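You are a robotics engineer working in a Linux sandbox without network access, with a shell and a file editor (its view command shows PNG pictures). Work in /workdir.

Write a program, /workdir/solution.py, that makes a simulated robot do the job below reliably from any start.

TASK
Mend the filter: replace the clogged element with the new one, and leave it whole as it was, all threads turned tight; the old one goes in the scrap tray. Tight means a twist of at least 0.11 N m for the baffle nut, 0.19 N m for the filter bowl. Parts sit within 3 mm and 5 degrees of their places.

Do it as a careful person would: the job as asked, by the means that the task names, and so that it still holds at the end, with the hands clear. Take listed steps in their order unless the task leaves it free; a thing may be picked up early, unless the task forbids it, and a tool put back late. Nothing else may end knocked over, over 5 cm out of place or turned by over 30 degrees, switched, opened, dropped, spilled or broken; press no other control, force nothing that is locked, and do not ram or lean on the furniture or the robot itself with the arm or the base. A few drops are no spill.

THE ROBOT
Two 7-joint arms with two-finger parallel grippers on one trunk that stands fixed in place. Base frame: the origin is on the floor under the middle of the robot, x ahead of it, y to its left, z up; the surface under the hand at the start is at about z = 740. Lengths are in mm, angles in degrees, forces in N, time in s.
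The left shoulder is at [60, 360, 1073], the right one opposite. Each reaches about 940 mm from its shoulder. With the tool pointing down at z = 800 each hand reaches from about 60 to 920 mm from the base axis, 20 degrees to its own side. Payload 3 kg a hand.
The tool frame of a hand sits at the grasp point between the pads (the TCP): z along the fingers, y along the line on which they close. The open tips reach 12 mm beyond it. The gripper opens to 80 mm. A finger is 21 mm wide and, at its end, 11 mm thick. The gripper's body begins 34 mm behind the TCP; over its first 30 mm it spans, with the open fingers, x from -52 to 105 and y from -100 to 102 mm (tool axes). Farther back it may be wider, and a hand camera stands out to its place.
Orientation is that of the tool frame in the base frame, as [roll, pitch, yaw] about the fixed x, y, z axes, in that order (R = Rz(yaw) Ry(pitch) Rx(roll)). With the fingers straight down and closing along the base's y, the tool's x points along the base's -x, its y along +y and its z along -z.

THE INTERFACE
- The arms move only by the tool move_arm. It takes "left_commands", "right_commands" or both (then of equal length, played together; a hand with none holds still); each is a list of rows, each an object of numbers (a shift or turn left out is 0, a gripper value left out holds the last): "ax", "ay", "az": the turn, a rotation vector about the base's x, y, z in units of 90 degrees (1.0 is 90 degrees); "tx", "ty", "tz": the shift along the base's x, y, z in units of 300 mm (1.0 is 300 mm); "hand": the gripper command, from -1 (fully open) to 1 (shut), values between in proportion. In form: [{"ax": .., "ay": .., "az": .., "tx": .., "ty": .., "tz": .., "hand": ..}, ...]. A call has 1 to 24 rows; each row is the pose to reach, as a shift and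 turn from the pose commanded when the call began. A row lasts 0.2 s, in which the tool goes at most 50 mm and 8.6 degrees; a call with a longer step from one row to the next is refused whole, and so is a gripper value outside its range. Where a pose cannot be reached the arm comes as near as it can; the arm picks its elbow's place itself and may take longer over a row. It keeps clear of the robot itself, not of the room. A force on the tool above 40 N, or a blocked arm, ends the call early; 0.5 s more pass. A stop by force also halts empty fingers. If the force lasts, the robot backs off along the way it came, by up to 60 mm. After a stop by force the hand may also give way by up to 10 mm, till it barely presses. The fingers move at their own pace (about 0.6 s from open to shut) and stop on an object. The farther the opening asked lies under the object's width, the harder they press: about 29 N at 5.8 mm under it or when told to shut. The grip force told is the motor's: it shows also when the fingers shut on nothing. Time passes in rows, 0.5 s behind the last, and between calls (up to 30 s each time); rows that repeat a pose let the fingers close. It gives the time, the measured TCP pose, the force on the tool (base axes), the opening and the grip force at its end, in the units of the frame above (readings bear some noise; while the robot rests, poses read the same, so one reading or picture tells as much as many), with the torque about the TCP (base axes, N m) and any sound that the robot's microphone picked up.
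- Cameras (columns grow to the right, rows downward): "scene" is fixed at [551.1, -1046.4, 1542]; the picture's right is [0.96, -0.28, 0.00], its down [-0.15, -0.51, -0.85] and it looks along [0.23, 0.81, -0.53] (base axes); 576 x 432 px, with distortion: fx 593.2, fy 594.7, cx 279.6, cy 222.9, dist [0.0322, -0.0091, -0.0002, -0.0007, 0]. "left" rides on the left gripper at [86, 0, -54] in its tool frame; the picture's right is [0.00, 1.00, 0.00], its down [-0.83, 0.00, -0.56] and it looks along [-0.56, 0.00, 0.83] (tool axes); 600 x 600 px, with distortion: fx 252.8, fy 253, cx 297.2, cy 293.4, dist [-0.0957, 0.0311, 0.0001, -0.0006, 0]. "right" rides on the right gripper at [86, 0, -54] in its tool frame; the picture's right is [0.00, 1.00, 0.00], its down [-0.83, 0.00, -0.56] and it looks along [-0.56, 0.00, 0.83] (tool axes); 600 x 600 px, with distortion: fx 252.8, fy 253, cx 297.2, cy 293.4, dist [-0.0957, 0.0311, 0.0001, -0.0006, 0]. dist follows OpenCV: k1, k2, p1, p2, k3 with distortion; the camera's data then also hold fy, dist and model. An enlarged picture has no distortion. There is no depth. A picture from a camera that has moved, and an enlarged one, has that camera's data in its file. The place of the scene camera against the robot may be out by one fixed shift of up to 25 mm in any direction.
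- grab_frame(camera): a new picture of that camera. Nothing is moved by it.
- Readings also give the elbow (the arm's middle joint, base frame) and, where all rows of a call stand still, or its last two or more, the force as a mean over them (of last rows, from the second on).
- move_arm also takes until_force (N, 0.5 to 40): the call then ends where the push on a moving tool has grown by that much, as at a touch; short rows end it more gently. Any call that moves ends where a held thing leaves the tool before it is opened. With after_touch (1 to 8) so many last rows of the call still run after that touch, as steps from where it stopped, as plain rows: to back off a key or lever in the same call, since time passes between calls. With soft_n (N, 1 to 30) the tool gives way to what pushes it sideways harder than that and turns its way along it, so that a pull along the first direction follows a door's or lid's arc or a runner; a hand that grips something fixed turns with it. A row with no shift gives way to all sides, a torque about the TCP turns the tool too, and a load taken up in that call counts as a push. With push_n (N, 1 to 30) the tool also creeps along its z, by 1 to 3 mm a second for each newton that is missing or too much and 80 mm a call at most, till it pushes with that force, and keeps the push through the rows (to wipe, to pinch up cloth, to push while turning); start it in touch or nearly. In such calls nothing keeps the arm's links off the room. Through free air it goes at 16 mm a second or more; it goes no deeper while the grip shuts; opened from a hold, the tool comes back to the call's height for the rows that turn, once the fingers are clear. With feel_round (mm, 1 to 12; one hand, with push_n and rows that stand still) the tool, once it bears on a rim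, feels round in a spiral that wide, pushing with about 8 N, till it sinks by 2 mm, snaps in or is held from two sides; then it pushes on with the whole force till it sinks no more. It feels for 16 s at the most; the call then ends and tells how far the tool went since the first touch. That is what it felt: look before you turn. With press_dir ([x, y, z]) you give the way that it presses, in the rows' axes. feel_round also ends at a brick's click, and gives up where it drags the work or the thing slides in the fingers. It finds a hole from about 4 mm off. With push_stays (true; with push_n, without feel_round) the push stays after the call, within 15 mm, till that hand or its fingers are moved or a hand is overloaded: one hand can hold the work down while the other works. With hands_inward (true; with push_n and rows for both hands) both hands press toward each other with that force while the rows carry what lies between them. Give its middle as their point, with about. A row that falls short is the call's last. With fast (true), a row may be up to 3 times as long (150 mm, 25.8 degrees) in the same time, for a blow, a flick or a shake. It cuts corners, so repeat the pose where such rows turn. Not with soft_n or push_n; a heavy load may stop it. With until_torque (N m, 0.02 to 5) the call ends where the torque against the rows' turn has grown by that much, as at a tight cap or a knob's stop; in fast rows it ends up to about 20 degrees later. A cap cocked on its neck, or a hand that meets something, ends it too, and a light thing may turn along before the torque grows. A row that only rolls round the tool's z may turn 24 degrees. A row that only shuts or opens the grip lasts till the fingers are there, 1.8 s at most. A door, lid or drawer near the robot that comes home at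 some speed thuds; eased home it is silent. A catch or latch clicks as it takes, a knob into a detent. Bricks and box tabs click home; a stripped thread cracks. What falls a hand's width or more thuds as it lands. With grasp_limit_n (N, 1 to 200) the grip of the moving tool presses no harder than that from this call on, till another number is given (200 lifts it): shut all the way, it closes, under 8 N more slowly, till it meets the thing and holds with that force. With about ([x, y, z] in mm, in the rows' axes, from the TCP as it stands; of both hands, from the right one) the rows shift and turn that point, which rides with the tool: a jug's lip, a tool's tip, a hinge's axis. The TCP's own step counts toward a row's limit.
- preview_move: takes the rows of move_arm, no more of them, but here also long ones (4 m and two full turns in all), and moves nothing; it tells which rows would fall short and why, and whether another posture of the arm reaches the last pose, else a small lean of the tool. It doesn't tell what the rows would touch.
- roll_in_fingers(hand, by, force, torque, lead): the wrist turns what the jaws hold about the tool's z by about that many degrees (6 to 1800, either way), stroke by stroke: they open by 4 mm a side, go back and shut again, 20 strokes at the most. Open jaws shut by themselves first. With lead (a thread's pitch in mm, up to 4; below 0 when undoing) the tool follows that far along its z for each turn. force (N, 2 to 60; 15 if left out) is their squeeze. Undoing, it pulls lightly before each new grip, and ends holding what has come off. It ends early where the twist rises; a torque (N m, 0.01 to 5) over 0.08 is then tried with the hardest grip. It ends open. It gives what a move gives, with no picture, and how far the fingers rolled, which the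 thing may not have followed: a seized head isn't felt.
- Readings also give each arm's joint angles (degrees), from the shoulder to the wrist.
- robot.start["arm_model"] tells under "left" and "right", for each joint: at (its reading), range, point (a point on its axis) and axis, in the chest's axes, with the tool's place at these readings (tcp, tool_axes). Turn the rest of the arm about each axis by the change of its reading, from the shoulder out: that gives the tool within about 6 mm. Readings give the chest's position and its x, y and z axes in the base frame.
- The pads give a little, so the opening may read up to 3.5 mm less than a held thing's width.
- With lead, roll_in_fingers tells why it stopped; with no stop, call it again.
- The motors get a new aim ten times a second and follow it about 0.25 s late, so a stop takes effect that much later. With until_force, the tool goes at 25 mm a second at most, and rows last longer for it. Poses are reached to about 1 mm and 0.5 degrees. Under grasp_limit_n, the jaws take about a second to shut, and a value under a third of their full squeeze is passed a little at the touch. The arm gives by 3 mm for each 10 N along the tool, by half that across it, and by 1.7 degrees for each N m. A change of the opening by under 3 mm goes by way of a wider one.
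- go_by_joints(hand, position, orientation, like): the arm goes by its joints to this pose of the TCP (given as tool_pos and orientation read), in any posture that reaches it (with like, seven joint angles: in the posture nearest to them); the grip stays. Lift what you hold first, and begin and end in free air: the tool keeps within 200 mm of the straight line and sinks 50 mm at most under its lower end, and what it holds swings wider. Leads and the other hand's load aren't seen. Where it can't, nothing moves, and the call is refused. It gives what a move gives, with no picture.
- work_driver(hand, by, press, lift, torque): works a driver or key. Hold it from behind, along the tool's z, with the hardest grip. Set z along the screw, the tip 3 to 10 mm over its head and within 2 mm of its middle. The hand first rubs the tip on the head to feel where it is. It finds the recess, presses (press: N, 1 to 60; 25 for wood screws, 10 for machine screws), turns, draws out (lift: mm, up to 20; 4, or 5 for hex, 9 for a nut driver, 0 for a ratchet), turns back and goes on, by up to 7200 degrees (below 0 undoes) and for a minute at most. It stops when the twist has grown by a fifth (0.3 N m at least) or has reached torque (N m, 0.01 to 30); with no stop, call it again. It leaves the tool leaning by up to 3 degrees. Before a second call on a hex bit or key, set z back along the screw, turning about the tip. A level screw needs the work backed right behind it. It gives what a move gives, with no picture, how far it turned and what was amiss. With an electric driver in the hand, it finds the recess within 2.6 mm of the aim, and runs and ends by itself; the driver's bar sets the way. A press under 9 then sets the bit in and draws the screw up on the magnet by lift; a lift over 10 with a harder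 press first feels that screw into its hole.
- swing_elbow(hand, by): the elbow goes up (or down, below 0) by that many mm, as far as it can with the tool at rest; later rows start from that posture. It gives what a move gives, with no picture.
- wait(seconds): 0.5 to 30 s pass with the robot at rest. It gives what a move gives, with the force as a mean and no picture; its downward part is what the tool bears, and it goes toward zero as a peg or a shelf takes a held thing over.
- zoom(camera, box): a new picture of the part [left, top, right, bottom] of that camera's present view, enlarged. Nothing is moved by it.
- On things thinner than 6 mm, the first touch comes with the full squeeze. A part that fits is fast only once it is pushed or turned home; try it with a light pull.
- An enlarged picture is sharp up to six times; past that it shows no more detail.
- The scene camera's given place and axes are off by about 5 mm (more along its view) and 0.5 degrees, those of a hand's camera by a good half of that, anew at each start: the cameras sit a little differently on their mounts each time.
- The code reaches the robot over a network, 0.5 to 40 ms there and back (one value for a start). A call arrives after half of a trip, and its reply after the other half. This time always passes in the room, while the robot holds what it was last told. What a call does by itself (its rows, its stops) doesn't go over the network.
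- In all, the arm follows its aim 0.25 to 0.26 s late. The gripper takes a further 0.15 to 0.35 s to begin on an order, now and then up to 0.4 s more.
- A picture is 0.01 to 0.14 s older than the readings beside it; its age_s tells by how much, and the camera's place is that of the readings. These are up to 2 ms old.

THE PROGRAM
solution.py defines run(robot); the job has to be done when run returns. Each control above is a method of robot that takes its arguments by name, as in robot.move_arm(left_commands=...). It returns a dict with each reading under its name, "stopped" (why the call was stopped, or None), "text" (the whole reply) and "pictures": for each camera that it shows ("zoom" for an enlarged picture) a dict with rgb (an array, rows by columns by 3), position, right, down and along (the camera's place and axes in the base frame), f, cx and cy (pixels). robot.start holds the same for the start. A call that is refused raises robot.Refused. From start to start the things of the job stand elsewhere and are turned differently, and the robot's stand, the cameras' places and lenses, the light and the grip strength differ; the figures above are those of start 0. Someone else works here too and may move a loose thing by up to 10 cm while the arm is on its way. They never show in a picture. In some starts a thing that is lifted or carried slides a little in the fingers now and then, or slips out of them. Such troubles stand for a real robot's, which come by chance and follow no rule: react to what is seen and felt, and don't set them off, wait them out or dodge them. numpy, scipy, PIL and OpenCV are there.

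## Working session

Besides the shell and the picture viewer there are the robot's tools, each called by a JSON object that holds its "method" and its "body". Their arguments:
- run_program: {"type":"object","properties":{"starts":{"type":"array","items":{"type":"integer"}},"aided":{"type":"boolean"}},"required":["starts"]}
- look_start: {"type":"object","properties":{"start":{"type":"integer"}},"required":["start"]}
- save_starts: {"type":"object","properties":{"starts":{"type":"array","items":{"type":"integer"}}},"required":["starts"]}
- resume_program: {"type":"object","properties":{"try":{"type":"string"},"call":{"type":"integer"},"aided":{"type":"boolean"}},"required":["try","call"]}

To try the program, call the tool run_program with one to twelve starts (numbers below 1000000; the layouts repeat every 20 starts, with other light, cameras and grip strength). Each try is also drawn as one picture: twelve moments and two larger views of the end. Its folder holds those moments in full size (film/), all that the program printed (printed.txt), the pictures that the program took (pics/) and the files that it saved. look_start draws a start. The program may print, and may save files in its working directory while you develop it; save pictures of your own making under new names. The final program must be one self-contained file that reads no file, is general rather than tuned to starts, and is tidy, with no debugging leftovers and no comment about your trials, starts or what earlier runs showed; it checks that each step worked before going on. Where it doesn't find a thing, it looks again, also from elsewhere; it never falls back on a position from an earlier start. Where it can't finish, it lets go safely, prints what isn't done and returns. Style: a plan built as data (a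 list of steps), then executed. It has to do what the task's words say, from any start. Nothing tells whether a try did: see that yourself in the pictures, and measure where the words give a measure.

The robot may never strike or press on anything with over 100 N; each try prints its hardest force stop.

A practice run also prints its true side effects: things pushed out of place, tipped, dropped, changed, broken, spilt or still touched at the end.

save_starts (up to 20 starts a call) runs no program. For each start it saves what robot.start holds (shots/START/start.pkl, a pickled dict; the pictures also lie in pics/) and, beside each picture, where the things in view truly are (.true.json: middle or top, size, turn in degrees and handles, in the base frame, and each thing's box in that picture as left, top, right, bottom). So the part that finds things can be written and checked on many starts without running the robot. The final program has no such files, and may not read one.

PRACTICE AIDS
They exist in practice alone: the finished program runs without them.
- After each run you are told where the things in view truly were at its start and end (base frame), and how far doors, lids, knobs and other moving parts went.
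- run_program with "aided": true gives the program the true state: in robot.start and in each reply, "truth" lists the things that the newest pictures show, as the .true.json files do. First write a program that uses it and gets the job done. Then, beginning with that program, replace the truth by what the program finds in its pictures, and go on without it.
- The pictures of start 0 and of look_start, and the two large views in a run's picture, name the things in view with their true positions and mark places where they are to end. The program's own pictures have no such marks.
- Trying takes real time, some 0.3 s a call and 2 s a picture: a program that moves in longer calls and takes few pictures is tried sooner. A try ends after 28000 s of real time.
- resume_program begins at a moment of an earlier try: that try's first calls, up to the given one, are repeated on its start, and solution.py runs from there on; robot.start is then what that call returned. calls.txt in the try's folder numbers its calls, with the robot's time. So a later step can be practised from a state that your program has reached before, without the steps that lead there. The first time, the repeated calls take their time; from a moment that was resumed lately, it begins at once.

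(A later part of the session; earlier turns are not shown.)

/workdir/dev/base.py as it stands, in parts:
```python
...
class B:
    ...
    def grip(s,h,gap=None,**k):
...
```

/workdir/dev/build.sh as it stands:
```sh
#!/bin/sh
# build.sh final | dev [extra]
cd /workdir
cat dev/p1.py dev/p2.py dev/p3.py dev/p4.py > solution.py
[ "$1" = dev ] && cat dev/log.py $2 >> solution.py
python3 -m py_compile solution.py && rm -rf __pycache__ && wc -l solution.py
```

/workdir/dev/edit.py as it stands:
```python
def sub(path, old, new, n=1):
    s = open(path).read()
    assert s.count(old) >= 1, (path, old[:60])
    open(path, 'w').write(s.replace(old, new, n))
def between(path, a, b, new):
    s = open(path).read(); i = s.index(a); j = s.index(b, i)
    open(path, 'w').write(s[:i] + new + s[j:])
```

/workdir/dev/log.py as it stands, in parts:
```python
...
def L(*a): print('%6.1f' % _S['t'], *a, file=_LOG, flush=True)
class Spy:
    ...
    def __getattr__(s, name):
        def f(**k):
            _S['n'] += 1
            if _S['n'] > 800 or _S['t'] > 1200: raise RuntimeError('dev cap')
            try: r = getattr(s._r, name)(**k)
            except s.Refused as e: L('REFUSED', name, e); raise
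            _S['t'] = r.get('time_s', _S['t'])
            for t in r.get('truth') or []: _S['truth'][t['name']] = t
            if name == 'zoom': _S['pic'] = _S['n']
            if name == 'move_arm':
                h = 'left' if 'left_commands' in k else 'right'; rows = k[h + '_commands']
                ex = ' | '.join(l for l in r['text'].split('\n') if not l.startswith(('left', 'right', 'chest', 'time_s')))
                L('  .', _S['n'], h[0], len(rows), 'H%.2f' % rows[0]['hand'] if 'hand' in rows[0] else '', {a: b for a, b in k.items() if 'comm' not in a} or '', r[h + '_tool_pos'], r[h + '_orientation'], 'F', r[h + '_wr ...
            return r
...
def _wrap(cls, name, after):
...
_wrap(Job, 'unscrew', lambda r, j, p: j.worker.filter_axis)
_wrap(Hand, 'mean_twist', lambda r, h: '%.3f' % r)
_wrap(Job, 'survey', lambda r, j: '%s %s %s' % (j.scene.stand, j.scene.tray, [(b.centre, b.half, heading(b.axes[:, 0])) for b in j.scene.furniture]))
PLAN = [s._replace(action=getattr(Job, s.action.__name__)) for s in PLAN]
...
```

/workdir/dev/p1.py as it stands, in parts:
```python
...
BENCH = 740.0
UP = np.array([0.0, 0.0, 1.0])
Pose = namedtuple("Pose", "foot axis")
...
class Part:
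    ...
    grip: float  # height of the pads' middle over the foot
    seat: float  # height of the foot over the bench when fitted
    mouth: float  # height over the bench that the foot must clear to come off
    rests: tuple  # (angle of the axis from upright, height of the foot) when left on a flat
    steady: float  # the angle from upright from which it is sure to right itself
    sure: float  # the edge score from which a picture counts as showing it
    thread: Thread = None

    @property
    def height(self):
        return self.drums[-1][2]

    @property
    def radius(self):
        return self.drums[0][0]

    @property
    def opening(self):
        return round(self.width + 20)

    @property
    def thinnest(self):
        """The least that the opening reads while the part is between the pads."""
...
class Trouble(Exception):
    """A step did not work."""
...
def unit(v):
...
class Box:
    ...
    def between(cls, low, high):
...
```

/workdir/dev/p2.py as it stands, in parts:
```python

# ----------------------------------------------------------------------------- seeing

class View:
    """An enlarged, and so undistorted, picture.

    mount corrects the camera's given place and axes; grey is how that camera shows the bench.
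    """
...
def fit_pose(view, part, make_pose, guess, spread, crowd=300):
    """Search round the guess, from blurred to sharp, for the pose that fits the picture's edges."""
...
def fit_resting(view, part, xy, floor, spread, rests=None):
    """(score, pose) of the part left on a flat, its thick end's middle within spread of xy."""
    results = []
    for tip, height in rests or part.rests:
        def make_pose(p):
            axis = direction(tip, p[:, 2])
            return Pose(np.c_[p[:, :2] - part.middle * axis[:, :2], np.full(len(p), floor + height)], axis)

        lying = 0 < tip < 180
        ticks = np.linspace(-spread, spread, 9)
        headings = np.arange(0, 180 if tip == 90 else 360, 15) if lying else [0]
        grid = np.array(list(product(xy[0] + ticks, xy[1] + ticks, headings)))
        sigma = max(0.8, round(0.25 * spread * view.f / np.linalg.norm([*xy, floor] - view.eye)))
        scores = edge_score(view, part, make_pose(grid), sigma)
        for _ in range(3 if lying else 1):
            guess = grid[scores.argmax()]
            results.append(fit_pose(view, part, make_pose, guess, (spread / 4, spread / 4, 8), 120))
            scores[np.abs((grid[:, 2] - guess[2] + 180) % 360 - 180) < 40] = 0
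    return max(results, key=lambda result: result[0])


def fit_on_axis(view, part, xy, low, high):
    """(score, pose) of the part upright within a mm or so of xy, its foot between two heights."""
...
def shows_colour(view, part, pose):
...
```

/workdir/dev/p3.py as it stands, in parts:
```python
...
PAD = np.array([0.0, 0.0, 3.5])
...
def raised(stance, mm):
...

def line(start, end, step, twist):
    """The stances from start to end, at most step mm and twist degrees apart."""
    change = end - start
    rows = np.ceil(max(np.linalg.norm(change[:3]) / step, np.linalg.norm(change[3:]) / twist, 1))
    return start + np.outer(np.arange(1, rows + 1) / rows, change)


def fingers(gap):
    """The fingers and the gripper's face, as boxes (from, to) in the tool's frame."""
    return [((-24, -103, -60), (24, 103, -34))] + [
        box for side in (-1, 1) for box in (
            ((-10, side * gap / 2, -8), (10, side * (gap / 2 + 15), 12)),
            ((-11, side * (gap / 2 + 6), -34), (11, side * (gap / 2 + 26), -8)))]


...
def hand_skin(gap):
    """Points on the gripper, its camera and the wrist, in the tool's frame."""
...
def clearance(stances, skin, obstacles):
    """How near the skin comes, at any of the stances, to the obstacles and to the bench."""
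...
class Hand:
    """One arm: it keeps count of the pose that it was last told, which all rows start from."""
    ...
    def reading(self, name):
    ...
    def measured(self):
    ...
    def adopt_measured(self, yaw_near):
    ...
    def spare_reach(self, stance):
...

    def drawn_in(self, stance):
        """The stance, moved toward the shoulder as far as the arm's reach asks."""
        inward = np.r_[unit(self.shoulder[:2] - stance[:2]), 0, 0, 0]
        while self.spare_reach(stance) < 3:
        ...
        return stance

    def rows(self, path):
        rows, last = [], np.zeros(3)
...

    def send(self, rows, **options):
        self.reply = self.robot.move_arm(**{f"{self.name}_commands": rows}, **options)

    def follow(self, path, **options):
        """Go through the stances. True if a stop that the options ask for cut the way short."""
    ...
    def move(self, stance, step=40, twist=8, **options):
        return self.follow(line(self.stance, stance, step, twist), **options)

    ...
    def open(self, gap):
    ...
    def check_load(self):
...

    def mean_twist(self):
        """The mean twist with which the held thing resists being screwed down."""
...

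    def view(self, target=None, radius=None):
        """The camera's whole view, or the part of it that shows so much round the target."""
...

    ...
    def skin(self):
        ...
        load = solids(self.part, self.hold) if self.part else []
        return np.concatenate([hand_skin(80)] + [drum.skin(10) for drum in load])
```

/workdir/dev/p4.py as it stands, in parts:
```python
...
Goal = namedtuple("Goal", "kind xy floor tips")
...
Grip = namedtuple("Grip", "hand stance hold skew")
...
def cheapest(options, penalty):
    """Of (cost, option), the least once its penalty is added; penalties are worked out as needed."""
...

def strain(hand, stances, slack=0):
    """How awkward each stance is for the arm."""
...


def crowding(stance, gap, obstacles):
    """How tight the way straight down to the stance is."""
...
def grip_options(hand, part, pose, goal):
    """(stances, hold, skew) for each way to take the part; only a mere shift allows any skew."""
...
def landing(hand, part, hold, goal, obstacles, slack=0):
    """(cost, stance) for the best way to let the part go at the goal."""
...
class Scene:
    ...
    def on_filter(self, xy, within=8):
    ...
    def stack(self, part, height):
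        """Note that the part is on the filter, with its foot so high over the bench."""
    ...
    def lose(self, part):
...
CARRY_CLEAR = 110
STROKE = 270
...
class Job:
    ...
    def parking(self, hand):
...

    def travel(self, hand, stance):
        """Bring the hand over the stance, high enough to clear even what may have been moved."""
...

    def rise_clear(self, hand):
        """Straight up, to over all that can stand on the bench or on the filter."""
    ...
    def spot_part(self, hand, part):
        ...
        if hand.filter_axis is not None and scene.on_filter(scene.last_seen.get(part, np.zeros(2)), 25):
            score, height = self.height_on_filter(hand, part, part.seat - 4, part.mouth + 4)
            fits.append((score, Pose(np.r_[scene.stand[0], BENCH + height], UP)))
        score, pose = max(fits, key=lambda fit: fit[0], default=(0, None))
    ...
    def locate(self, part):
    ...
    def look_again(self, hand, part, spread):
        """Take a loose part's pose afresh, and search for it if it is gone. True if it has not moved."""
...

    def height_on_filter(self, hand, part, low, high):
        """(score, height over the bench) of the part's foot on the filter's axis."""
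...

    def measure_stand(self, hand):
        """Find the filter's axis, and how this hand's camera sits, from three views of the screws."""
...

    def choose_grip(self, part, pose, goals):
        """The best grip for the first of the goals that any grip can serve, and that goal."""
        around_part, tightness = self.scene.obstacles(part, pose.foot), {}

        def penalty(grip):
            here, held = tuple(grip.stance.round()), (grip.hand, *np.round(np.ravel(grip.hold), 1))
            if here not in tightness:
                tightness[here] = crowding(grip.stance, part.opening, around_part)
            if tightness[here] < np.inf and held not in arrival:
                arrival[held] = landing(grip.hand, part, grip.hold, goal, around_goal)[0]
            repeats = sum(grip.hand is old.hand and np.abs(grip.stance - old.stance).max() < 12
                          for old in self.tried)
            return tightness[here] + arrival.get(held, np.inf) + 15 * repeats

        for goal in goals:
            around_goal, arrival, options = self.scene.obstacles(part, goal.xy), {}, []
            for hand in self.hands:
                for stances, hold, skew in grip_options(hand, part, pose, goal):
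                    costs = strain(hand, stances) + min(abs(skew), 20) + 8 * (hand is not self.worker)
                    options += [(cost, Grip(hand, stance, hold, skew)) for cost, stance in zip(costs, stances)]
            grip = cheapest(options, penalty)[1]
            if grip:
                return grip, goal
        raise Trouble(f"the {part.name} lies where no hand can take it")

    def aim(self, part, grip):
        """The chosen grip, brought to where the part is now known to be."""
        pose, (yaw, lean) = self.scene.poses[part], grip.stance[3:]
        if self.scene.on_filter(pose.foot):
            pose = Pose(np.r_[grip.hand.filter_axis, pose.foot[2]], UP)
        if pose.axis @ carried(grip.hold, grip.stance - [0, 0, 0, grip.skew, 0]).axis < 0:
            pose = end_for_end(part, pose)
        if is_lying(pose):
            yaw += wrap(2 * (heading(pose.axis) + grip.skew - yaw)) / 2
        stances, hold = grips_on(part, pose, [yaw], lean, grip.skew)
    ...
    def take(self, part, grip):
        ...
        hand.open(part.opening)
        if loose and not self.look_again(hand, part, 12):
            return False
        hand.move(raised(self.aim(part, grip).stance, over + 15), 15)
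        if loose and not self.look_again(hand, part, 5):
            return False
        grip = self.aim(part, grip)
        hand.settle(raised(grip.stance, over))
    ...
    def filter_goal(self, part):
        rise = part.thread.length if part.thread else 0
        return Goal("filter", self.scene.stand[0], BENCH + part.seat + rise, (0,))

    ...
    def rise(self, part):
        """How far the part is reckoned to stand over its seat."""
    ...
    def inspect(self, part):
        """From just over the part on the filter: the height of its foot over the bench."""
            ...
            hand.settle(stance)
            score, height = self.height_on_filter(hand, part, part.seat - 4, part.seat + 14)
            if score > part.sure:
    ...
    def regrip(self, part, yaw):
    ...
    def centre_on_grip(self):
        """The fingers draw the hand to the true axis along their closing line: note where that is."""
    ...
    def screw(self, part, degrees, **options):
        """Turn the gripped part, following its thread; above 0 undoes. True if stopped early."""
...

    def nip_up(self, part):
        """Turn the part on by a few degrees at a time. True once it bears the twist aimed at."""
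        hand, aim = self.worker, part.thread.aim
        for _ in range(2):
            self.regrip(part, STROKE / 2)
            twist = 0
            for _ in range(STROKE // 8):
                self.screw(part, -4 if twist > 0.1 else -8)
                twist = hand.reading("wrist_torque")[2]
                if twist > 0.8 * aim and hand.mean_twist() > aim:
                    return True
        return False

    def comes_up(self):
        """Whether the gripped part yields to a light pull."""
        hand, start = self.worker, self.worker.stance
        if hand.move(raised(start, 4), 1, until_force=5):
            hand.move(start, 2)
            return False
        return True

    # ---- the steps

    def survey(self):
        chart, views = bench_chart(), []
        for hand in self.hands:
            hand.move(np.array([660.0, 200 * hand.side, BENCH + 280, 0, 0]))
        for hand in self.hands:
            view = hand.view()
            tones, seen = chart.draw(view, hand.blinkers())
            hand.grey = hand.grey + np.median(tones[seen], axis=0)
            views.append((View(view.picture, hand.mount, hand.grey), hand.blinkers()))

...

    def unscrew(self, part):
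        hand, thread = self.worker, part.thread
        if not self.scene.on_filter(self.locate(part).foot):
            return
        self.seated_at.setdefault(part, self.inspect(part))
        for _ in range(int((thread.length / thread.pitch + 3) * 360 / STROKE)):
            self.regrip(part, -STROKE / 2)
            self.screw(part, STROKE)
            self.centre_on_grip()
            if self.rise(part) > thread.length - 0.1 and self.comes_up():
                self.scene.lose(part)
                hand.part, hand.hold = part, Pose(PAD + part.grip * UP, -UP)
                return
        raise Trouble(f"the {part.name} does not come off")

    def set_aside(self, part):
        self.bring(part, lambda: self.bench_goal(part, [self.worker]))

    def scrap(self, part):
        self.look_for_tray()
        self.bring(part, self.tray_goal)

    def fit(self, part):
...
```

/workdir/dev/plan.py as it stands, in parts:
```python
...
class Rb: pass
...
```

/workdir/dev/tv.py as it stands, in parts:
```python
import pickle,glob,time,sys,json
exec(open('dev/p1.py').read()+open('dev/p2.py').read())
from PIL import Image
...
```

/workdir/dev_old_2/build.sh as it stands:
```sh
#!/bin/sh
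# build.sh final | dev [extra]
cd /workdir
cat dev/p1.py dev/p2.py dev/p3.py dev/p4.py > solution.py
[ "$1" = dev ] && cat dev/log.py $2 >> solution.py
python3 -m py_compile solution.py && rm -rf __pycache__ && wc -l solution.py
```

```bash
cd /workdir && cat > /tmp/e.py <<'EOF'
exec(open('dev/edit.py').read())
p3,p4='dev/p3.py','dev/p4.py'
between(p3,'def line(start','def fingers(','''def spaced(path, step, twist):
    """The way along the path, from after its start, in stances at most step and twist apart."""
    change = np.diff(path, axis=0)
    rows = np.maximum(np.linalg.norm(change[:, :3], axis=1) / step,
                      np.linalg.norm(change[:, 3:], axis=1) / twist)
    gone = np.r_[0, np.cumsum(rows + 1e-9)]
    marks = np.linspace(0, gone[-1], int(np.ceil(gone[-1])) + 1)[1:]
    return np.stack([np.interp(marks, gone, column) for column in np.transpose(path)], -1)


''')
between(p3,'    def drawn_in(','    def rows(','''    def drawn_in(self, stances, spare=3):
        """The stances, moved toward the shoulder as far as the arm's reach asks."""
        stances = np.array(stances, float)
        for _ in range(5):
            short = np.maximum(spare - self.spare_reach(stances), 0)
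            stances[..., :2] += short[..., None] * unit(self.shoulder[:2] - stances[..., :2])
        return stances

''')
sub(p3,'''    def send(self, rows, **options):''','''    def can_reach(self, stances):
        """Whether the arm can go through these stances, from where it is."""
        rows = self.rows(np.vstack([spaced(leg, 400, 60) for leg in zip([self.stance, *stances], stances)]))
        reply = self.robot.preview_move(**{f"{self.name}_commands": rows[:24]})
        return f"{self.name} hand would fall short" not in reply

    def send(self, rows, **options):''')
sub(p3,'self.follow(line(self.stance, stance, step, twist), **options)','self.follow(spaced([self.stance, stance], step, twist), **options)')
between(p3,'    def mean_twist(','    def view(','')
sub(p3,'''        return np.concatenate([hand_skin(80)] + [drum.skin(10) for drum in load])''','''        gap = round(self.reading("finger_gap").item())
        return np.concatenate([hand_skin(gap)] + [drum.skin(10) for drum in load])''')

between(p4,'    def travel(self','    def rise_clear(','''    def make_way(self, hand):
        for other in self.hands:
            if other is not hand and np.linalg.norm(other.point - self.parking(other)[:3]) > 20:
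                self.go_over(other, self.parking(other))

    def travel(self, hand, stance):
        self.make_way(hand)
        self.go_over(hand, stance)

    def go_over(self, hand, stance):
        """Bring the hand over the stance, high enough to clear even what may have been moved."""
        obstacles, skin = self.scene.obstacles(), hand.skin()
        inward = np.r_[unit(hand.shoulder[:2] - (stance[:2] + hand.stance[:2]) / 2), 0, 0, 0]
        heights = np.arange(BENCH + CARRY_CLEAR, BENCH + 380, 8)
        for room, height, bow in product((12, 2), heights, (0, 40, 80)):
            ends = [raised(end, max(0, height - end[2])) for end in (hand.stance, stance)]
            way = np.vstack([ends[0], spaced(ends, 20, 8)])
            way = hand.drawn_in(way + np.outer(bow * np.sin(np.linspace(0, np.pi, len(way))), inward), -4)
            near, low = clearance(way, skin, obstacles)
            if near > room and low > CARRY_CLEAR:
                break
        else:
            raise Trouble(f"there is no clear way for the {hand.name} hand")
        if np.abs(way[0] - hand.stance).max() > 1:
            hand.move(way[0], 15)
        if np.abs(way[-1] - way[0]).max() > 1:
            hand.follow(spaced(way, 30 if hand.part else 40, 8))

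''')
between(p4,'    def height_on_filter(','    def measure_stand(','''    def height_on_filter(self, hand, part, most):
        """(score, height over the bench) of the part's foot, from its seat to so far over it."""
        low, high = BENCH + part.seat - 2, BENCH + part.seat + most
        middle = np.r_[hand.filter_axis, (low + high) / 2 + 0.7 * part.height]
        view = hand.view(middle, 35 + 0.4 * part.height + most / 2)
        score, pose = fit_on_axis(view, part, hand.filter_axis, low, high)
        return score * shows_colour(view, part, pose), pose.foot[2] - BENCH

''')
sub(p4,'''            score, height = self.height_on_filter(hand, part, part.seat - 4, part.mouth + 4)
            fits.append((score, Pose(np.r_[scene.stand[0], BENCH + height], UP)))''','''            score, height = self.height_on_filter(hand, part, part.mouth + 4 - part.seat)
            if abs(height - part.perch) < 3:
                height = part.perch
            fits.append((score, Pose(np.r_[scene.stand[0], BENCH + height], UP)))''')
sub(p4,'self.height_on_filter(hand, part, part.seat - 4, part.mouth + 4)','self.height_on_filter(hand, part, part.mouth + 4 - part.seat)')
sub(p4,'self.height_on_filter(hand, part, part.seat - 4, part.seat + 14)','self.height_on_filter(hand, part, 14)')
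sub('dev/p1.py','''    @property
    def opening(self):''','''    @property
    def perch(self):
        """Height of the foot over the bench when put on the filter, before any screwing."""
        return self.seat + (self.thread.length if self.thread else 0)

    @property
    def opening(self):''')
sub(p4,'''        rise = part.thread.length if part.thread else 0
        return Goal("filter", self.scene.stand[0], BENCH + part.seat + rise, (0,))''','''        return Goal("filter", self.scene.stand[0], BENCH + part.perch, (0,))''')

between(p4,'    def choose_grip(','    def aim(','''    def choose_grip(self, part, pose, goals):
        """The best grip for the first of the goals that any grip can serve, and that goal."""
        around_part, tightness = self.scene.obstacles(part, pose.foot), {}

        def held(grip):
            return (grip.hand, *np.round(np.ravel(grip.hold), 1))

        def penalty(grip):
            repeats = sum(are_alike(grip, old) for old in self.tried)
            if repeats > 1 or any(are_alike(grip, old) for old in beyond_reach):
                return np.inf
            here = tuple(grip.stance.round())
            if here not in tightness:
                tightness[here] = crowding(grip.stance, part.opening, around_part)
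            if tightness[here] < np.inf and held(grip) not in arrival:
                arrival[held(grip)] = landing(grip.hand, part, grip.hold, goal, around_goal)
            return tightness[here] + arrival.get(held(grip), [np.inf])[0] + 15 * repeats

        for goal in goals:
            around_goal = self.scene.obstacles(part, goal.xy)
            arrival, beyond_reach, options = {}, [], []
            for hand in self.hands:
                for stances, hold, skew in grip_options(hand, part, pose, goal):
                    costs = strain(hand, stances) + min(abs(skew), 20) + 8 * (hand is not self.worker)
                    options += [(cost, Grip(hand, stance, hold, skew)) for cost, stance in zip(costs, stances)]
            while len(beyond_reach) < 6 and (grip := cheapest(options, penalty)[1]):
                self.make_way(grip.hand)
                ends = grip.stance, arrival[held(grip)][1]
                if grip.hand.can_reach([raised(end, mm) for end in ends for mm in (90, 0, 90)]):
                    return grip, goal
                beyond_reach.append(grip)
        raise Trouble(f"the {part.name} lies where no hand can take it")

''')
sub(p4,'''def strain(hand''','''def are_alike(grip, other):
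    return grip.hand is other.hand and np.all(np.abs(grip.stance - other.stance) < [15, 15, 15, 25, 10])


def strain(hand''')
sub(p4,'''        if loose and not self.look_again(hand, part, 12):
            return False
        hand.move(raised(self.aim(part, grip).stance, over + 15), 15)
        if loose and not self.look_again(hand, part, 5):
            return False
''','''        if loose and not self.look_again(hand, part, 12):
            return self.tried.remove(grip)
        hand.move(raised(self.aim(part, grip).stance, over + 15), 15)
        if loose and not self.look_again(hand, part, 5):
            return self.tried.remove(grip)
''') if 0 else None
between(p4,'    def nip_up(','    # ---- the steps','''    def nip_up(self, part):
        """Turn the part on by a few degrees at a time. True once it bears the twist aimed at."""
        hand, aim = self.worker, part.thread.aim
        for _ in range(2):
            self.regrip(part, STROKE / 2)
            last_yaw, twists = hand.stance[3] - STROKE, [0, 0, 0]
            while hand.stance[3] > last_yaw and len(twists) < STROKE // 3:
                self.screw(part, -3 if twists[-1] > 0.1 else -8)
                twists.append(hand.reading("wrist_torque")[2])
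                if np.mean(twists[-3:]) > aim or twists[-1] > aim + 0.12:
                    return True
        return False

    def comes_up(self):
        """Whether the gripped part yields to a light pull."""
        hand, start = self.worker, self.worker.stance
        height = hand.measured()[0][2]
        hand.move(raised(start, 6.5), 1, until_force=6)
        if hand.measured()[0][2] > height + 3:
            return True
        hand.move(start, 2)
        return False

    def lift_off(self, part):
        """Draw the freed part straight up, clear of the thread."""
        hand = self.worker
        self.scene.lose(part)
        hand.part, hand.hold = part, Pose(PAD + part.grip * UP, -UP)
        if hand.move(raised(hand.stance, 10), 4, until_force=12):
            raise Trouble(f"the {part.name} is caught on the filter")

''')
between(p4,'    def unscrew(self','    def set_aside(','''    def unscrew(self, part):
        """Undo the part and lift it; one that rests on its thread is first turned in a little."""
        thread = part.thread
        if not self.scene.on_filter(self.locate(part).foot):
            return
        self.seated_at.setdefault(part, self.inspect(part))
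        jammed = self.rise(part) > thread.length - 0.5
        for _ in range(int((thread.length / thread.pitch + 3) * 360 / STROKE)):
            if jammed:
                self.scene.stack(part, part.perch)
                self.regrip(part, 0)
                self.screw(part, -STROKE / 2, until_torque=thread.aim)
            self.regrip(part, -STROKE / 2)
            guard = {"until_torque": 0.5} if self.rise(part) > thread.pitch else {}
            jammed = self.screw(part, STROKE, **guard)
            self.centre_on_grip()
            if self.rise(part) > thread.length - 0.1 and self.comes_up():
                self.lift_off(part)
                return
        raise Trouble(f"the {part.name} does not come off")

''')
sub('dev/log.py',"_wrap(Hand, 'mean_twist', lambda r, h: '%.3f' % r)\n","_wrap(Hand, 'can_reach', lambda r, h, s: '%s %s %s' % (r, s[1], s[4]))\n")
sub('dev/log.py',"            if name == 'zoom':","            if name == 'preview_move' and 'short' in r['text']: L('PREVIEW', r['text'][:200])\n            if name == 'zoom':")
sub('dev/p2.py','''            results.append(fit_pose(view, part, make_pose, guess, (spread / 4, spread / 4, 8), 120))
''','''            score, pose = fit_pose(view, part, make_pose, guess, (spread / 4, spread / 4, 8), 120)
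            results.append((score - UPSIDE_DOWN_DOUBT * (tip == 180), pose))
''')
sub('dev/p2.py','''# ----------------------------------------------------------------------------- seeing
''','''# ----------------------------------------------------------------------------- seeing

# From above, the edges of an upright nut include those of one that is upside down.
UPSIDE_DOWN_DOUBT = 0.05

''')
EOF
python3 /tmp/e.py && grep -n "line(" dev/p*.py | grep -v outline; cat dev/plan.py dev/plan2.py dev/lint.py
```

```text
import pickle,json,time,glob
exec(''.join(open(f'dev/p{i}.py').read() for i in (1,2,3,4)))
np.set_printoptions(suppress=True,precision=0,linewidth=200)
class Rb: pass
def world(i):
    r=Rb(); r.start=pickle.load(open(f'shots/{i}/start.pkl','rb')); j=Job(r); T={}
    for f in glob.glob(f'shots/{i}/**/*.true.json',recursive=True):
        d=json.load(open(f)); d=d['things'] if isinstance(d,dict) else d
        for t in d: T[t['name']]=t
    c=np.array(T['filter bowl']['centre'][:2]); s=j.scene
    s.stand=(c,0); s.tray=(c+[40,220],0); s.corners=(np.array([564,c[1]-640]),np.array([1140,c[1]+640]))
    ch=bench_chart(); D=[]
    for h in j.hands:
        p=r.start['pictures'][h.name]; K=np.array([[p['f'],0,p['cx']],[0,p['f'],p['cy']],[0,0,1]]); p=dict(p,rgb=cv2.undistort(p['rgb'],K,np.array(p['dist'])))
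        t,se=ch.draw(View(p),h.blinkers()); D.append((t-np.median(t[se],0),se))
    s.furniture=find_board(ch,D)
    for p in (BOWL,NUT,OLD): s.poses[p]=Pose(np.r_[c,BENCH+p.seat],UP)
    s.poses[NEW]=Pose(np.r_[T['new element']['centre'][:2],BENCH],UP)
    j.worker=min(j.hands[::-1],key=lambda h:round(np.linalg.norm(h.shoulder[:2]-c)/30))
    return j,c
def show(j,p,g):
    gs=[g]+[j.bench_goal(p,h,'stopover') for h in (j.hands,j.hands[:1],j.hands[1:])]
    (h,st,hold),g=j.choose_grip(p,j.scene.poses[p],gs); ld=landing(h,p,hold,g,j.scene.obstacles(p,g.xy))
    return '%s %s->%s %s'%(h.name[0],st[3:],g.kind,ld[1][3:])
if __name__=='__main__':
  for i in range(20):
    j,c=world(i); s=j.scene; t=time.time(); o=[]
    for p in (BOWL,NUT):
        xy=s.free_spot(p,[j.worker]); s.poses[p]=Pose(np.r_[xy,BENCH],UP); o.append(xy)
    a=show(j,OLD,j.tray_goal()); s.poses.pop(OLD)
    print(i,c[1],j.worker.name[0],*o,'old',a,'new',s.poses[NEW].foot[:2],show(j,NEW,j.filter_goal(NEW)),[b.centre-b.axes@[30,0,148.5] for b in s.furniture],round(time.time()-t,1))
exec(open('/workdir/dev/plan.py').read().split("def show")[0])
import time,sys
def chainplan(j,p):
    out=[]; s=j.scene
    for k in range(6):
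        pose=s.poses[p]
        try: grip,g=j.choose_grip(p,pose,chain([j.filter_goal(p)],j.stopovers(p,pose)))
        except Trouble as e: return out+['FAIL']
        ld=landing(grip.hand,p,grip.hold,g,s.obstacles(p,g.xy))[1]; new=carried(grip.hold,ld); tip=angle_between(new.axis,UP)
        out.append('%s%d/%d>%s%d t%d'%(grip.hand.name[0],grip.stance[4],grip.skew,g.kind[:2],ld[4],round(tip)))
        if g.kind=='filter': return out
        t,z=min(p.rests,key=lambda r:abs(r[0]-tip)-(25 if r[0]==0 else 0)); ax=direction(t,heading(new.axis)+grip.skew*0)
        s.poses[p]=Pose(np.r_[g.xy-p.grip*ax[:2],BENCH+z],ax)
    return out+['LOOP']
def one(seed):
    rng=np.random.default_rng(seed); j,c=world(seed%20); s=j.scene
    p,rest=((NEW,1),(NUT,1),(NUT,2),(BOWL,1),(NEW,0),(BOWL,0))[seed%6]
    for q in (BOWL,NUT,OLD,NEW): s.poses.pop(q)
    if p is not BOWL: s.poses[BOWL]=Pose(np.r_[s.free_spot(BOWL,[j.worker]),BENCH],UP)
    while True:
        xy=c+rng.normal(0,100,2); tip,z=p.rests[rest]; ax=direction(tip,rng.uniform(0,360))
        pose=Pose(np.r_[xy-p.height/2*ax[:2],s.floor_at(xy)+z],ax)
        pts=np.concatenate([d.skin(8) for d in solids(p,pose)])
        if min(b.distance(pts).min() for b in s.obstacles())>-0.5 and s.margin(xy)>0: break
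    s.poses[p]=pose; t=time.time(); r=chainplan(j,p)
    return '%3d %-11s %3d rel %s h %4d y %d: %s %.0fs'%(seed,p.name,tip,xy-c,heading(ax),c[1],' | '.join(r),time.time()-t)
if __name__=='__main__':
    from multiprocessing import Pool
    with Pool() as P:
        R=P.map(one,range(int(sys.argv[1]),int(sys.argv[2])),1)
    bad=[r for r in R if 'FAIL' in r or 'LOOP' in r]
    print('\n'.join(R[:18])); print(len(bad),'of',len(R)); print('\n'.join(bad))
import ast,builtins
src=open('/workdir/solution.py').read(); t=ast.parse(src)
W=list(ast.walk(t))
names={n.id for n in W if isinstance(n,ast.Name) and isinstance(n.ctx,ast.Load)}
defs={n.id for n in W if isinstance(n,ast.Name) and isinstance(n.ctx,ast.Store)}|{n.name for n in W if isinstance(n,(ast.FunctionDef,ast.ClassDef,ast.ExceptHandler))}|{a.arg for a in W if isinstance(a,ast.arg)}|{(a.asname or a.name) for n in W if isinstance(n,(ast.Import,ast.ImportFrom)) for a in n.names}
attrs={n.attr for n in W if isinstance(n,ast.Attribute)}
print('undefined',names-defs-set(dir(builtins))); print('unused',[d for d in defs-names if d and d not in attrs])
stored={n.attr for n in W if isinstance(n,ast.Attribute) and isinstance(n.ctx,ast.Store)}
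print('odd attrs',{n.attr for n in W if isinstance(n,ast.Attribute) and isinstance(n.value,ast.Name) and n.value.id in('self','hand','scene','part','grip','goal','view')}-defs-stored)
```

```bash
cd /workdir && cat > dev/x3.py <<'EOF'
# forced drops while carrying (development test of the recovery)
_rng = np.random.default_rng(0); _D = dict(left=None)
_follow = Hand.follow
def _f(h, path, **o):
    global _rng
    if _D['left'] is None:
        seed = int(abs(h.robot.start['left_tool_pos'][0]) * 10 + abs(h.robot.start['right_tool_pos'][1]) * 1000)
        _rng = np.random.default_rng(seed); _D['left'] = _DROPS(_rng); _D['who'] = list(_rng.choice(_WHO, _D['left'])); L('DROPS', _D['who'])
    if h.part and not o and len(path) >= 3 and h.part.name in _D['who'] and np.linalg.norm(path[-1, :2] - h.stance[:2]) > 40 and _rng.random() < 0.6:
        _D['who'].remove(h.part.name)
        k = int(_rng.integers(0, len(path) - 1)); leg = path[:min(k + 3, 24)]; rows = h.rows(leg)
        for r in rows[k:]: r['hand'] = 1 - (h.part.width + 14) / 40
        h.send(rows); h.adopt_measured(leg[-1, 3]); h.send([{'hand': 1}]); L('FORCED DROP', h.part.name, h.point)
        h.check_load()
        return _follow(h, spaced([h.stance, path[-1]], 30, 8))
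    return _follow(h, path, **o)
Hand.follow = _f
EOF
cat > /tmp/cfg.py <<'EOF'
_DROPS = lambda rng: int(rng.integers(0, 3))
_WHO = ['baffle nut', 'baffle nut', 'filter bowl', 'new element', 'clogged element']
EOF
cat dev/x3.py /tmp/cfg.py > /tmp/x.py; sed -i "s/_S\['n'\] > 800 or _S\['t'\] > 1200/_S['n'] > 850 or _S['t'] > 1200/" dev/log.py; dev/build.sh dev /tmp/x.py && python3 dev/lint.py && cat > /tmp/t.py <<'EOF'
import re
s=open('dev/plan.py').read()
s=s.replace("r=Rb(); r.start","r=Rb(); r.preview_move=lambda **k:{}; r.start").replace("    s.stand=(c,0)","    j.make_way=lambda h:None\n    s.stand=(c,0)")
open('dev/plan.py','w').write(s)
EOF
python3 /tmp/t.py; timeout 300 python3 dev/plan2.py 0 12
```

```text
1596 solution.py
undefined set()
unused ['__getattr__', '_']
odd attrs {'_replace'}
  0 new element  90 rel [130.  95.] h -164 y -100: FAIL 4s
  1 baffle nut  102 rel [35. 82.] h   51 y -250: r8/45>sh7 t102 | r-24/0>st38 t40 | r0/0>fi0 t0 5s
  2 baffle nut  180 rel [-33.  77.] h   98 y 0: l-24/0>st40 t116 | r0/0>sh0 t102 | r40/0>st-30 t32 | r-8/0>fi-8 t0 12s
  3 filter bowl  92 rel [332.  23.] h -173 y -150: FAIL 1s
  4 new element   0 rel [-65. -17.] h    0 y 50: l-16/0>fi-16 t0 3s
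  5 filter bowl   0 rel [ -80. -132.] h -180 y -100: r0/0>fi0 t0 0s
  6 new element  90 rel [105. 178.] h  132 y 0: l16/45>sh16 t90 | r48/0>fi-42 t0 3s
  7 baffle nut  102 rel [-89. -45.] h  -45 y 0: r8/30>sh8 t102 | r40/0>st-30 t32 | r-8/0>fi-8 t0 7s
  8 baffle nut  180 rel [-174. -134.] h  114 y 0: r32/0>st-32 t116 | r0/0>sh0 t102 | r40/0>st-30 t32 | r-8/0>fi-8 t0 15s
  9 filter bowl  92 rel [ 66. 114.] h  -30 y -150: FAIL 1s
 10 new element   0 rel [-110.  -73.] h    0 y -50: r0/0>fi0 t0 0s
 11 filter bowl   0 rel [  3. 136.] h -180 y -50: r-16/0>fi-16 t0 0s
3 of 12
  0 new element  90 rel [130.  95.] h -164 y -100: FAIL 4s
  3 filter bowl  92 rel [332.  23.] h -173 y -150: FAIL 1s
  9 filter bowl  92 rel [ 66. 114.] h  -30 y -150: FAIL 1s
```

{"method": "run_program", "body": {"starts": [200,201,202,203,204,205,206,208,209,210,211,212], "aided": true}}

```text
start 200: the program ran to its end; ended at 566 s after 353 calls; force stops 0; side effects: none; picture: runs/017_start200/film.png
truly, at the start (base frame, mm): new element middle [836.0, -291.0, 756.0], turned 19.0 degrees; baffle nut middle [765.0, -100.0, 856.0], turned -90.0 degrees; filter bowl middle [765.0, -100.0, 852.0], turned -90.0 degrees; clogged element middle [765.0, -100.0, 832.0], turned -90.0 degrees; scrap tray top [805.0, 120.0, 744.0], turned -90.0 degrees; scrap tray middle [805.0, 120.0, 757.0], turned -90.0 degrees
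truly, at the end (base frame, mm): new element middle [765.0, -101.0, 832.0], turned 85.0 degrees; baffle nut middle [765.0, -100.0, 856.0], turned 124.0 degrees; filter bowl middle [765.0, -100.0, 852.0], turned 95.0 degrees; clogged element middle [808.0, 120.0, 760.0], turned -50.0 degrees; scrap tray top [805.0, 120.0, 744.0], turned -90.0 degrees
set the filter bowl aside: the filter bowl slipped out of the fingers
put the new element on the stem: the new element slipped out of the fingers
The filter is mended.

start 201: the program ran to its end; ended at 503 s after 312 calls; force stops 0; side effects: none; picture: runs/017_start201/film.png
truly, at the start (base frame, mm): new element middle [847.0, -281.0, 756.0], turned -88.0 degrees; baffle nut middle [765.0, -250.0, 856.0], turned -90.0 degrees; filter bowl middle [765.0, -250.0, 852.0], turned -90.0 degrees; clogged element middle [765.0, -250.0, 832.0], turned -90.0 degrees; scrap tray top [805.0, -30.0, 744.0], turned -90.0 degrees
truly, at the end (base frame, mm): new element middle [765.0, -249.0, 832.0], turned -178.0 degrees; baffle nut middle [765.0, -250.0, 856.0], turned 14.0 degrees; filter bowl middle [765.0, -250.0, 852.0], turned 135.0 degrees; clogged element middle [807.0, -30.0, 760.0], turned -139.0 degrees; scrap tray top [805.0, -30.0, 744.0], turned -90.0 degrees
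put the new element on the stem: the fingers met something on their way to the new element
The filter is mended.

start 202: the program ran to its end; ended at 525 s after 321 calls; force stops 0; side effects: none; picture: runs/017_start202/film.png
truly, at the start (base frame, mm): new element middle [818.0, -172.0, 756.0], turned -26.0 degrees; baffle nut middle [765.0, 0.0, 856.0], turned -90.0 degrees; filter bowl middle [765.0, 0.0, 852.0], turned -90.0 degrees; clogged element middle [765.0, 0.0, 832.0], turned -90.0 degrees; scrap tray top [805.0, 220.0, 744.0], turned -90.0 degrees; scrap tray middle [805.0, 220.0, 757.0], turned -90.0 degrees
truly, at the end (base frame, mm): new element middle [765.0, 0.0, 832.0], turned 45.0 degrees; baffle nut middle [765.0, 0.0, 856.0], turned 33.0 degrees; filter bowl middle [765.0, 0.0, 852.0], turned 138.0 degrees; clogged element middle [807.0, 216.0, 760.0], turned -19.0 degrees; scrap tray top [805.0, 220.0, 744.0], turned -90.0 degrees; scrap tray middle [805.0, 220.0, 757.0], turned -90.0 degrees
The filter is mended.

start 203: the program ran to its end; ended at 562 s after 351 calls; force stops 0; side effects: none; picture: runs/017_start203/film.png
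truly, at the start (base frame, mm): new element middle [767.0, -306.0, 756.0], turned -76.0 degrees; baffle nut middle [765.0, -150.0, 856.0], turned -90.0 degrees; filter bowl middle [765.0, -150.0, 852.0], turned -90.0 degrees; clogged element middle [765.0, -150.0, 832.0], turned -90.0 degrees; scrap tray top [805.0, 70.0, 744.0], turned -90.0 degrees; scrap tray middle [805.0, 70.0, 757.0], turned -90.0 degrees
truly, at the end (base frame, mm): new element middle [765.0, -150.0, 832.0], turned 165.0 degrees; baffle nut middle [765.0, -150.0, 856.0], turned 22.0 degrees; filter bowl middle [765.0, -150.0, 852.0], turned 140.0 degrees; clogged element middle [808.0, 67.0, 760.0], turned -140.0 degrees; scrap tray top [805.0, 70.0, 744.0], turned -90.0 degrees
put the new element on the stem: the new element slipped out of the fingers
The filter is mended.

start 204: the program ran to its end; ended at 434 s after 260 calls; force stops 0; side effects: none; picture: runs/017_start204/film.png
truly, at the start (base frame, mm): new element middle [795.0, -237.0, 756.0], turned -141.0 degrees; baffle nut middle [765.0, 50.0, 856.0], turned -90.0 degrees; filter bowl middle [765.0, 50.0, 852.0], turned -90.0 degrees; clogged element middle [765.0, 50.0, 832.0], turned -90.0 degrees; scrap tray top [805.0, 270.0, 744.0], turned -90.0 degrees
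truly, at the end (base frame, mm): new element middle [766.0, 50.0, 832.0], turned -169.0 degrees; baffle nut middle [3.0, 229.0, 54.0], turned -105.0 degrees; filter bowl middle [670.0, 196.0, 790.0], turned 145.0 degrees; clogged element middle [806.0, 270.0, 760.0], turned -20.0 degrees; scrap tray top [805.0, 270.0, 744.0], turned -90.0 degrees; scrap tray middle [805.0, 270.0, 757.0], turned -90.0 degrees
put the baffle nut on: the baffle nut slipped out of the fingers
put the baffle nut on: the baffle nut slipped out of the fingers
put the baffle nut on: the baffle nut lies where no hand can take it
put the baffle nut on: the baffle nut lies where no hand can take it
put the baffle nut on: the baffle nut lies where no hand can take it
put the baffle nut on: the baffle nut lies where no hand can take it
put the baffle nut on: the baffle nut lies where no hand can take it
Not done: put the baffle nut on; screw the baffle nut tight; put the filter bowl on; screw the filter bowl tight; draw the hands clear.

start 205: the program ran to its end; ended at 519 s after 319 calls; force stops 0; side effects: none; picture: runs/017_start205/film.png
truly, at the start (base frame, mm): new element middle [774.0, -250.0, 756.0], turned -71.0 degrees; baffle nut middle [765.0, -100.0, 856.0], turned -90.0 degrees; filter bowl middle [765.0, -100.0, 852.0], turned -90.0 degrees; clogged element middle [765.0, -100.0, 832.0], turned -90.0 degrees; scrap tray top [805.0, 120.0, 744.0], turned -90.0 degrees; scrap tray middle [805.0, 120.0, 757.0], turned -90.0 degrees
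truly, at the end (base frame, mm): new element middle [765.0, -101.0, 832.0], turned -81.0 degrees; baffle nut middle [765.0, -100.0, 856.0], turned 21.0 degrees; filter bowl middle [765.0, -100.0, 852.0], turned 46.0 degrees; clogged element middle [811.0, 119.0, 760.0], turned -48.0 degrees; scrap tray top [805.0, 120.0, 744.0], turned -90.0 degrees
The filter is mended.

start 206: the program ran to its end; ended at 530 s after 326 calls; force stops 0; side effects: none; picture: runs/017_start206/film.png
truly, at the start (base frame, mm): new element middle [731.0, -219.0, 756.0], turned -64.0 degrees; baffle nut middle [765.0, 0.0, 856.0], turned -90.0 degrees; filter bowl middle [765.0, 0.0, 852.0], turned -90.0 degrees; clogged element middle [765.0, 0.0, 832.0], turned -90.0 degrees; scrap tray top [805.0, 220.0, 744.0], turned -90.0 degrees; scrap tray middle [805.0, 220.0, 757.0], turned -90.0 degrees
truly, at the end (base frame, mm): new element middle [765.0, 1.0, 832.0], turned -76.0 degrees; baffle nut middle [765.0, 0.0, 856.0], turned 26.0 degrees; filter bowl middle [765.0, 0.0, 852.0], turned 138.0 degrees; clogged element middle [806.0, 222.0, 760.0], turned -16.0 degrees; scrap tray top [805.0, 220.0, 744.0], turned -90.0 degrees; scrap tray middle [805.0, 220.0, 757.0], turned -90.0 degrees
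set the filter bowl aside: the filter bowl slipped out of the fingers
set the baffle nut aside: the baffle nut slipped out of the fingers
The filter is mended.

start 208: the program ran to its end; ended at 539 s after 330 calls; force stops 0; side effects: none; picture: runs/017_start208/film.png
truly, at the start (base frame, mm): new element middle [773.0, -197.0, 756.0], turned -153.0 degrees; baffle nut middle [765.0, 0.0, 856.0], turned -90.0 degrees; filter bowl middle [765.0, 0.0, 852.0], turned -90.0 degrees; clogged element middle [765.0, 0.0, 832.0], turned -90.0 degrees; scrap tray top [805.0, 220.0, 744.0], turned -90.0 degrees
truly, at the end (base frame, mm): new element middle [766.0, 0.0, 832.0], turned -101.0 degrees; baffle nut middle [765.0, 0.0, 856.0], turned -172.0 degrees; filter bowl middle [765.0, 0.0, 852.0], turned 130.0 degrees; clogged element middle [806.0, 221.0, 760.0], turned -19.0 degrees; scrap tray top [805.0, 220.0, 744.0], turned -90.0 degrees; scrap tray middle [805.0, 220.0, 757.0], turned -90.0 degrees
set the baffle nut aside: the baffle nut slipped out of the fingers
put the filter bowl on: the filter bowl slipped out of the fingers
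The filter is mended.

start 209: the program ran to its end; ended at 607 s after 363 calls; force stops 0; side effects: none; picture: runs/017_start209/film.png
truly, at the start (base frame, mm): new element middle [767.0, -259.0, 756.0], turned -118.0 degrees; baffle nut middle [765.0, -150.0, 856.0], turned -90.0 degrees; filter bowl middle [765.0, -150.0, 852.0], turned -90.0 degrees; clogged element middle [765.0, -150.0, 832.0], turned -90.0 degrees; scrap tray top [805.0, 70.0, 744.0], turned -90.0 degrees; scrap tray middle [805.0, 70.0, 757.0], turned -90.0 degrees
truly, at the end (base frame, mm): new element middle [765.0, -150.0, 832.0], turned -138.0 degrees; baffle nut middle [765.0, -150.0, 856.0], turned 50.0 degrees; filter bowl middle [765.0, -150.0, 852.0], turned -135.0 degrees; clogged element middle [802.0, 66.0, 760.0], turned -150.0 degrees; scrap tray top [805.0, 70.0, 744.0], turned -90.0 degrees
set the baffle nut aside: the baffle nut slipped out of the fingers
put the filter bowl on: the filter bowl slipped out of the fingers
The filter is mended.

start 210: the program ran to its end; ended at 337 s after 205 calls; force stops 0; side effects: af bowl on the floor; picture: runs/017_start210/film.png
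truly, at the start (base frame, mm): new element middle [834.0, -226.0, 756.0], turned -20.0 degrees; baffle nut middle [765.0, -50.0, 856.0], turned -90.0 degrees; filter bowl middle [765.0, -50.0, 852.0], turned -90.0 degrees; clogged element middle [765.0, -50.0, 832.0], turned -90.0 degrees; scrap tray top [805.0, 170.0, 744.0], turned -90.0 degrees; scrap tray middle [805.0, 170.0, 757.0], turned -90.0 degrees
truly, at the end (base frame, mm): new element middle [834.0, -226.0, 756.0], turned -20.0 degrees; baffle nut middle [765.0, -50.0, 856.0], turned -90.0 degrees; filter bowl middle [-97.0, -457.0, 22.0], turned 131.0 degrees; clogged element middle [765.0, -50.0, 832.0], turned -90.0 degrees; scrap tray top [805.0, 170.0, 744.0], turned -90.0 degrees
set the filter bowl aside: the filter bowl slipped out of the fingers
set the filter bowl aside: the filter bowl slipped out of the fingers
set the filter bowl aside: the filter bowl slipped out of the fingers
set the filter bowl aside: the filter bowl was not found
set the filter bowl aside: the filter bowl was not found
set the filter bowl aside: the filter bowl was not found
set the filter bowl aside: the filter bowl was not found
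Not done: set the filter bowl aside; unscrew the baffle nut; set the baffle nut aside; put the clogged element in the scrap tray; put the new element on the stem; put the baffle nut on; screw the baffle nut tight; put the filter bowl on; screw the filter bowl tight; draw the hands clear.

start 211: the program ran to its end; ended at 148 s after 74 calls; force stops 0; side effects: none; picture: runs/017_start211/film.png
truly, at the start (base frame, mm): new element middle [725.0, -232.0, 756.0], turned -131.0 degrees; baffle nut middle [765.0, -50.0, 856.0], turned -90.0 degrees; filter bowl middle [765.0, -50.0, 852.0], turned -90.0 degrees; clogged element middle [765.0, -50.0, 832.0], turned -90.0 degrees; scrap tray top [805.0, 170.0, 744.0], turned -90.0 degrees; scrap tray middle [805.0, 170.0, 757.0], turned -90.0 degrees
truly, at the end (base frame, mm): new element middle [725.0, -232.0, 756.0], turned -131.0 degrees; baffle nut middle [765.0, -50.0, 856.0], turned -90.0 degrees; filter bowl middle [745.0, -360.0, 790.0], turned 26.0 degrees; clogged element middle [765.0, -50.0, 832.0], turned -90.0 degrees; scrap tray top [805.0, 170.0, 744.0], turned -90.0 degrees
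set the baffle nut aside: the baffle nut lies where no hand can take it
set the baffle nut aside: the baffle nut lies where no hand can take it
set the baffle nut aside: the baffle nut lies where no hand can take it
set the baffle nut aside: the baffle nut lies where no hand can take it
set the baffle nut aside: the baffle nut lies where no hand can take it
set the baffle nut aside: the baffle nut lies where no hand can take it
set the baffle nut aside: the baffle nut lies where no hand can take it
Not done: set the baffle nut aside; put the clogged element in the scrap tray; put the new element on the stem; put the baffle nut on; screw the baffle nut tight; put the filter bowl on; screw the filter bowl tight; draw the hands clear.

start 212: the program ran to its end; ended at 587 s after 352 calls; force stops 0; side effects: none; picture: runs/017_start212/film.png
truly, at the start (base frame, mm): new element middle [794.0, -94.0, 756.0], turned -88.0 degrees; baffle nut middle [765.0, 50.0, 856.0], turned -90.0 degrees; filter bowl middle [765.0, 50.0, 852.0], turned -90.0 degrees; clogged element middle [765.0, 50.0, 832.0], turned -90.0 degrees; scrap tray top [805.0, 270.0, 744.0], turned -90.0 degrees; scrap tray middle [805.0, 270.0, 757.0], turned -90.0 degrees
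truly, at the end (base frame, mm): new element middle [765.0, 50.0, 832.0], turned -118.0 degrees; baffle nut middle [765.0, 50.0, 856.0], turned 22.0 degrees; filter bowl middle [765.0, 50.0, 852.0], turned -116.0 degrees; clogged element middle [808.0, 270.0, 760.0], turned -20.0 degrees; scrap tray top [805.0, 270.0, 744.0], turned -90.0 degrees; scrap tray middle [805.0, 270.0, 757.0], turned -90.0 degrees
put the filter bowl on: the filter bowl slipped out of the fingers
The filter is mended.
```

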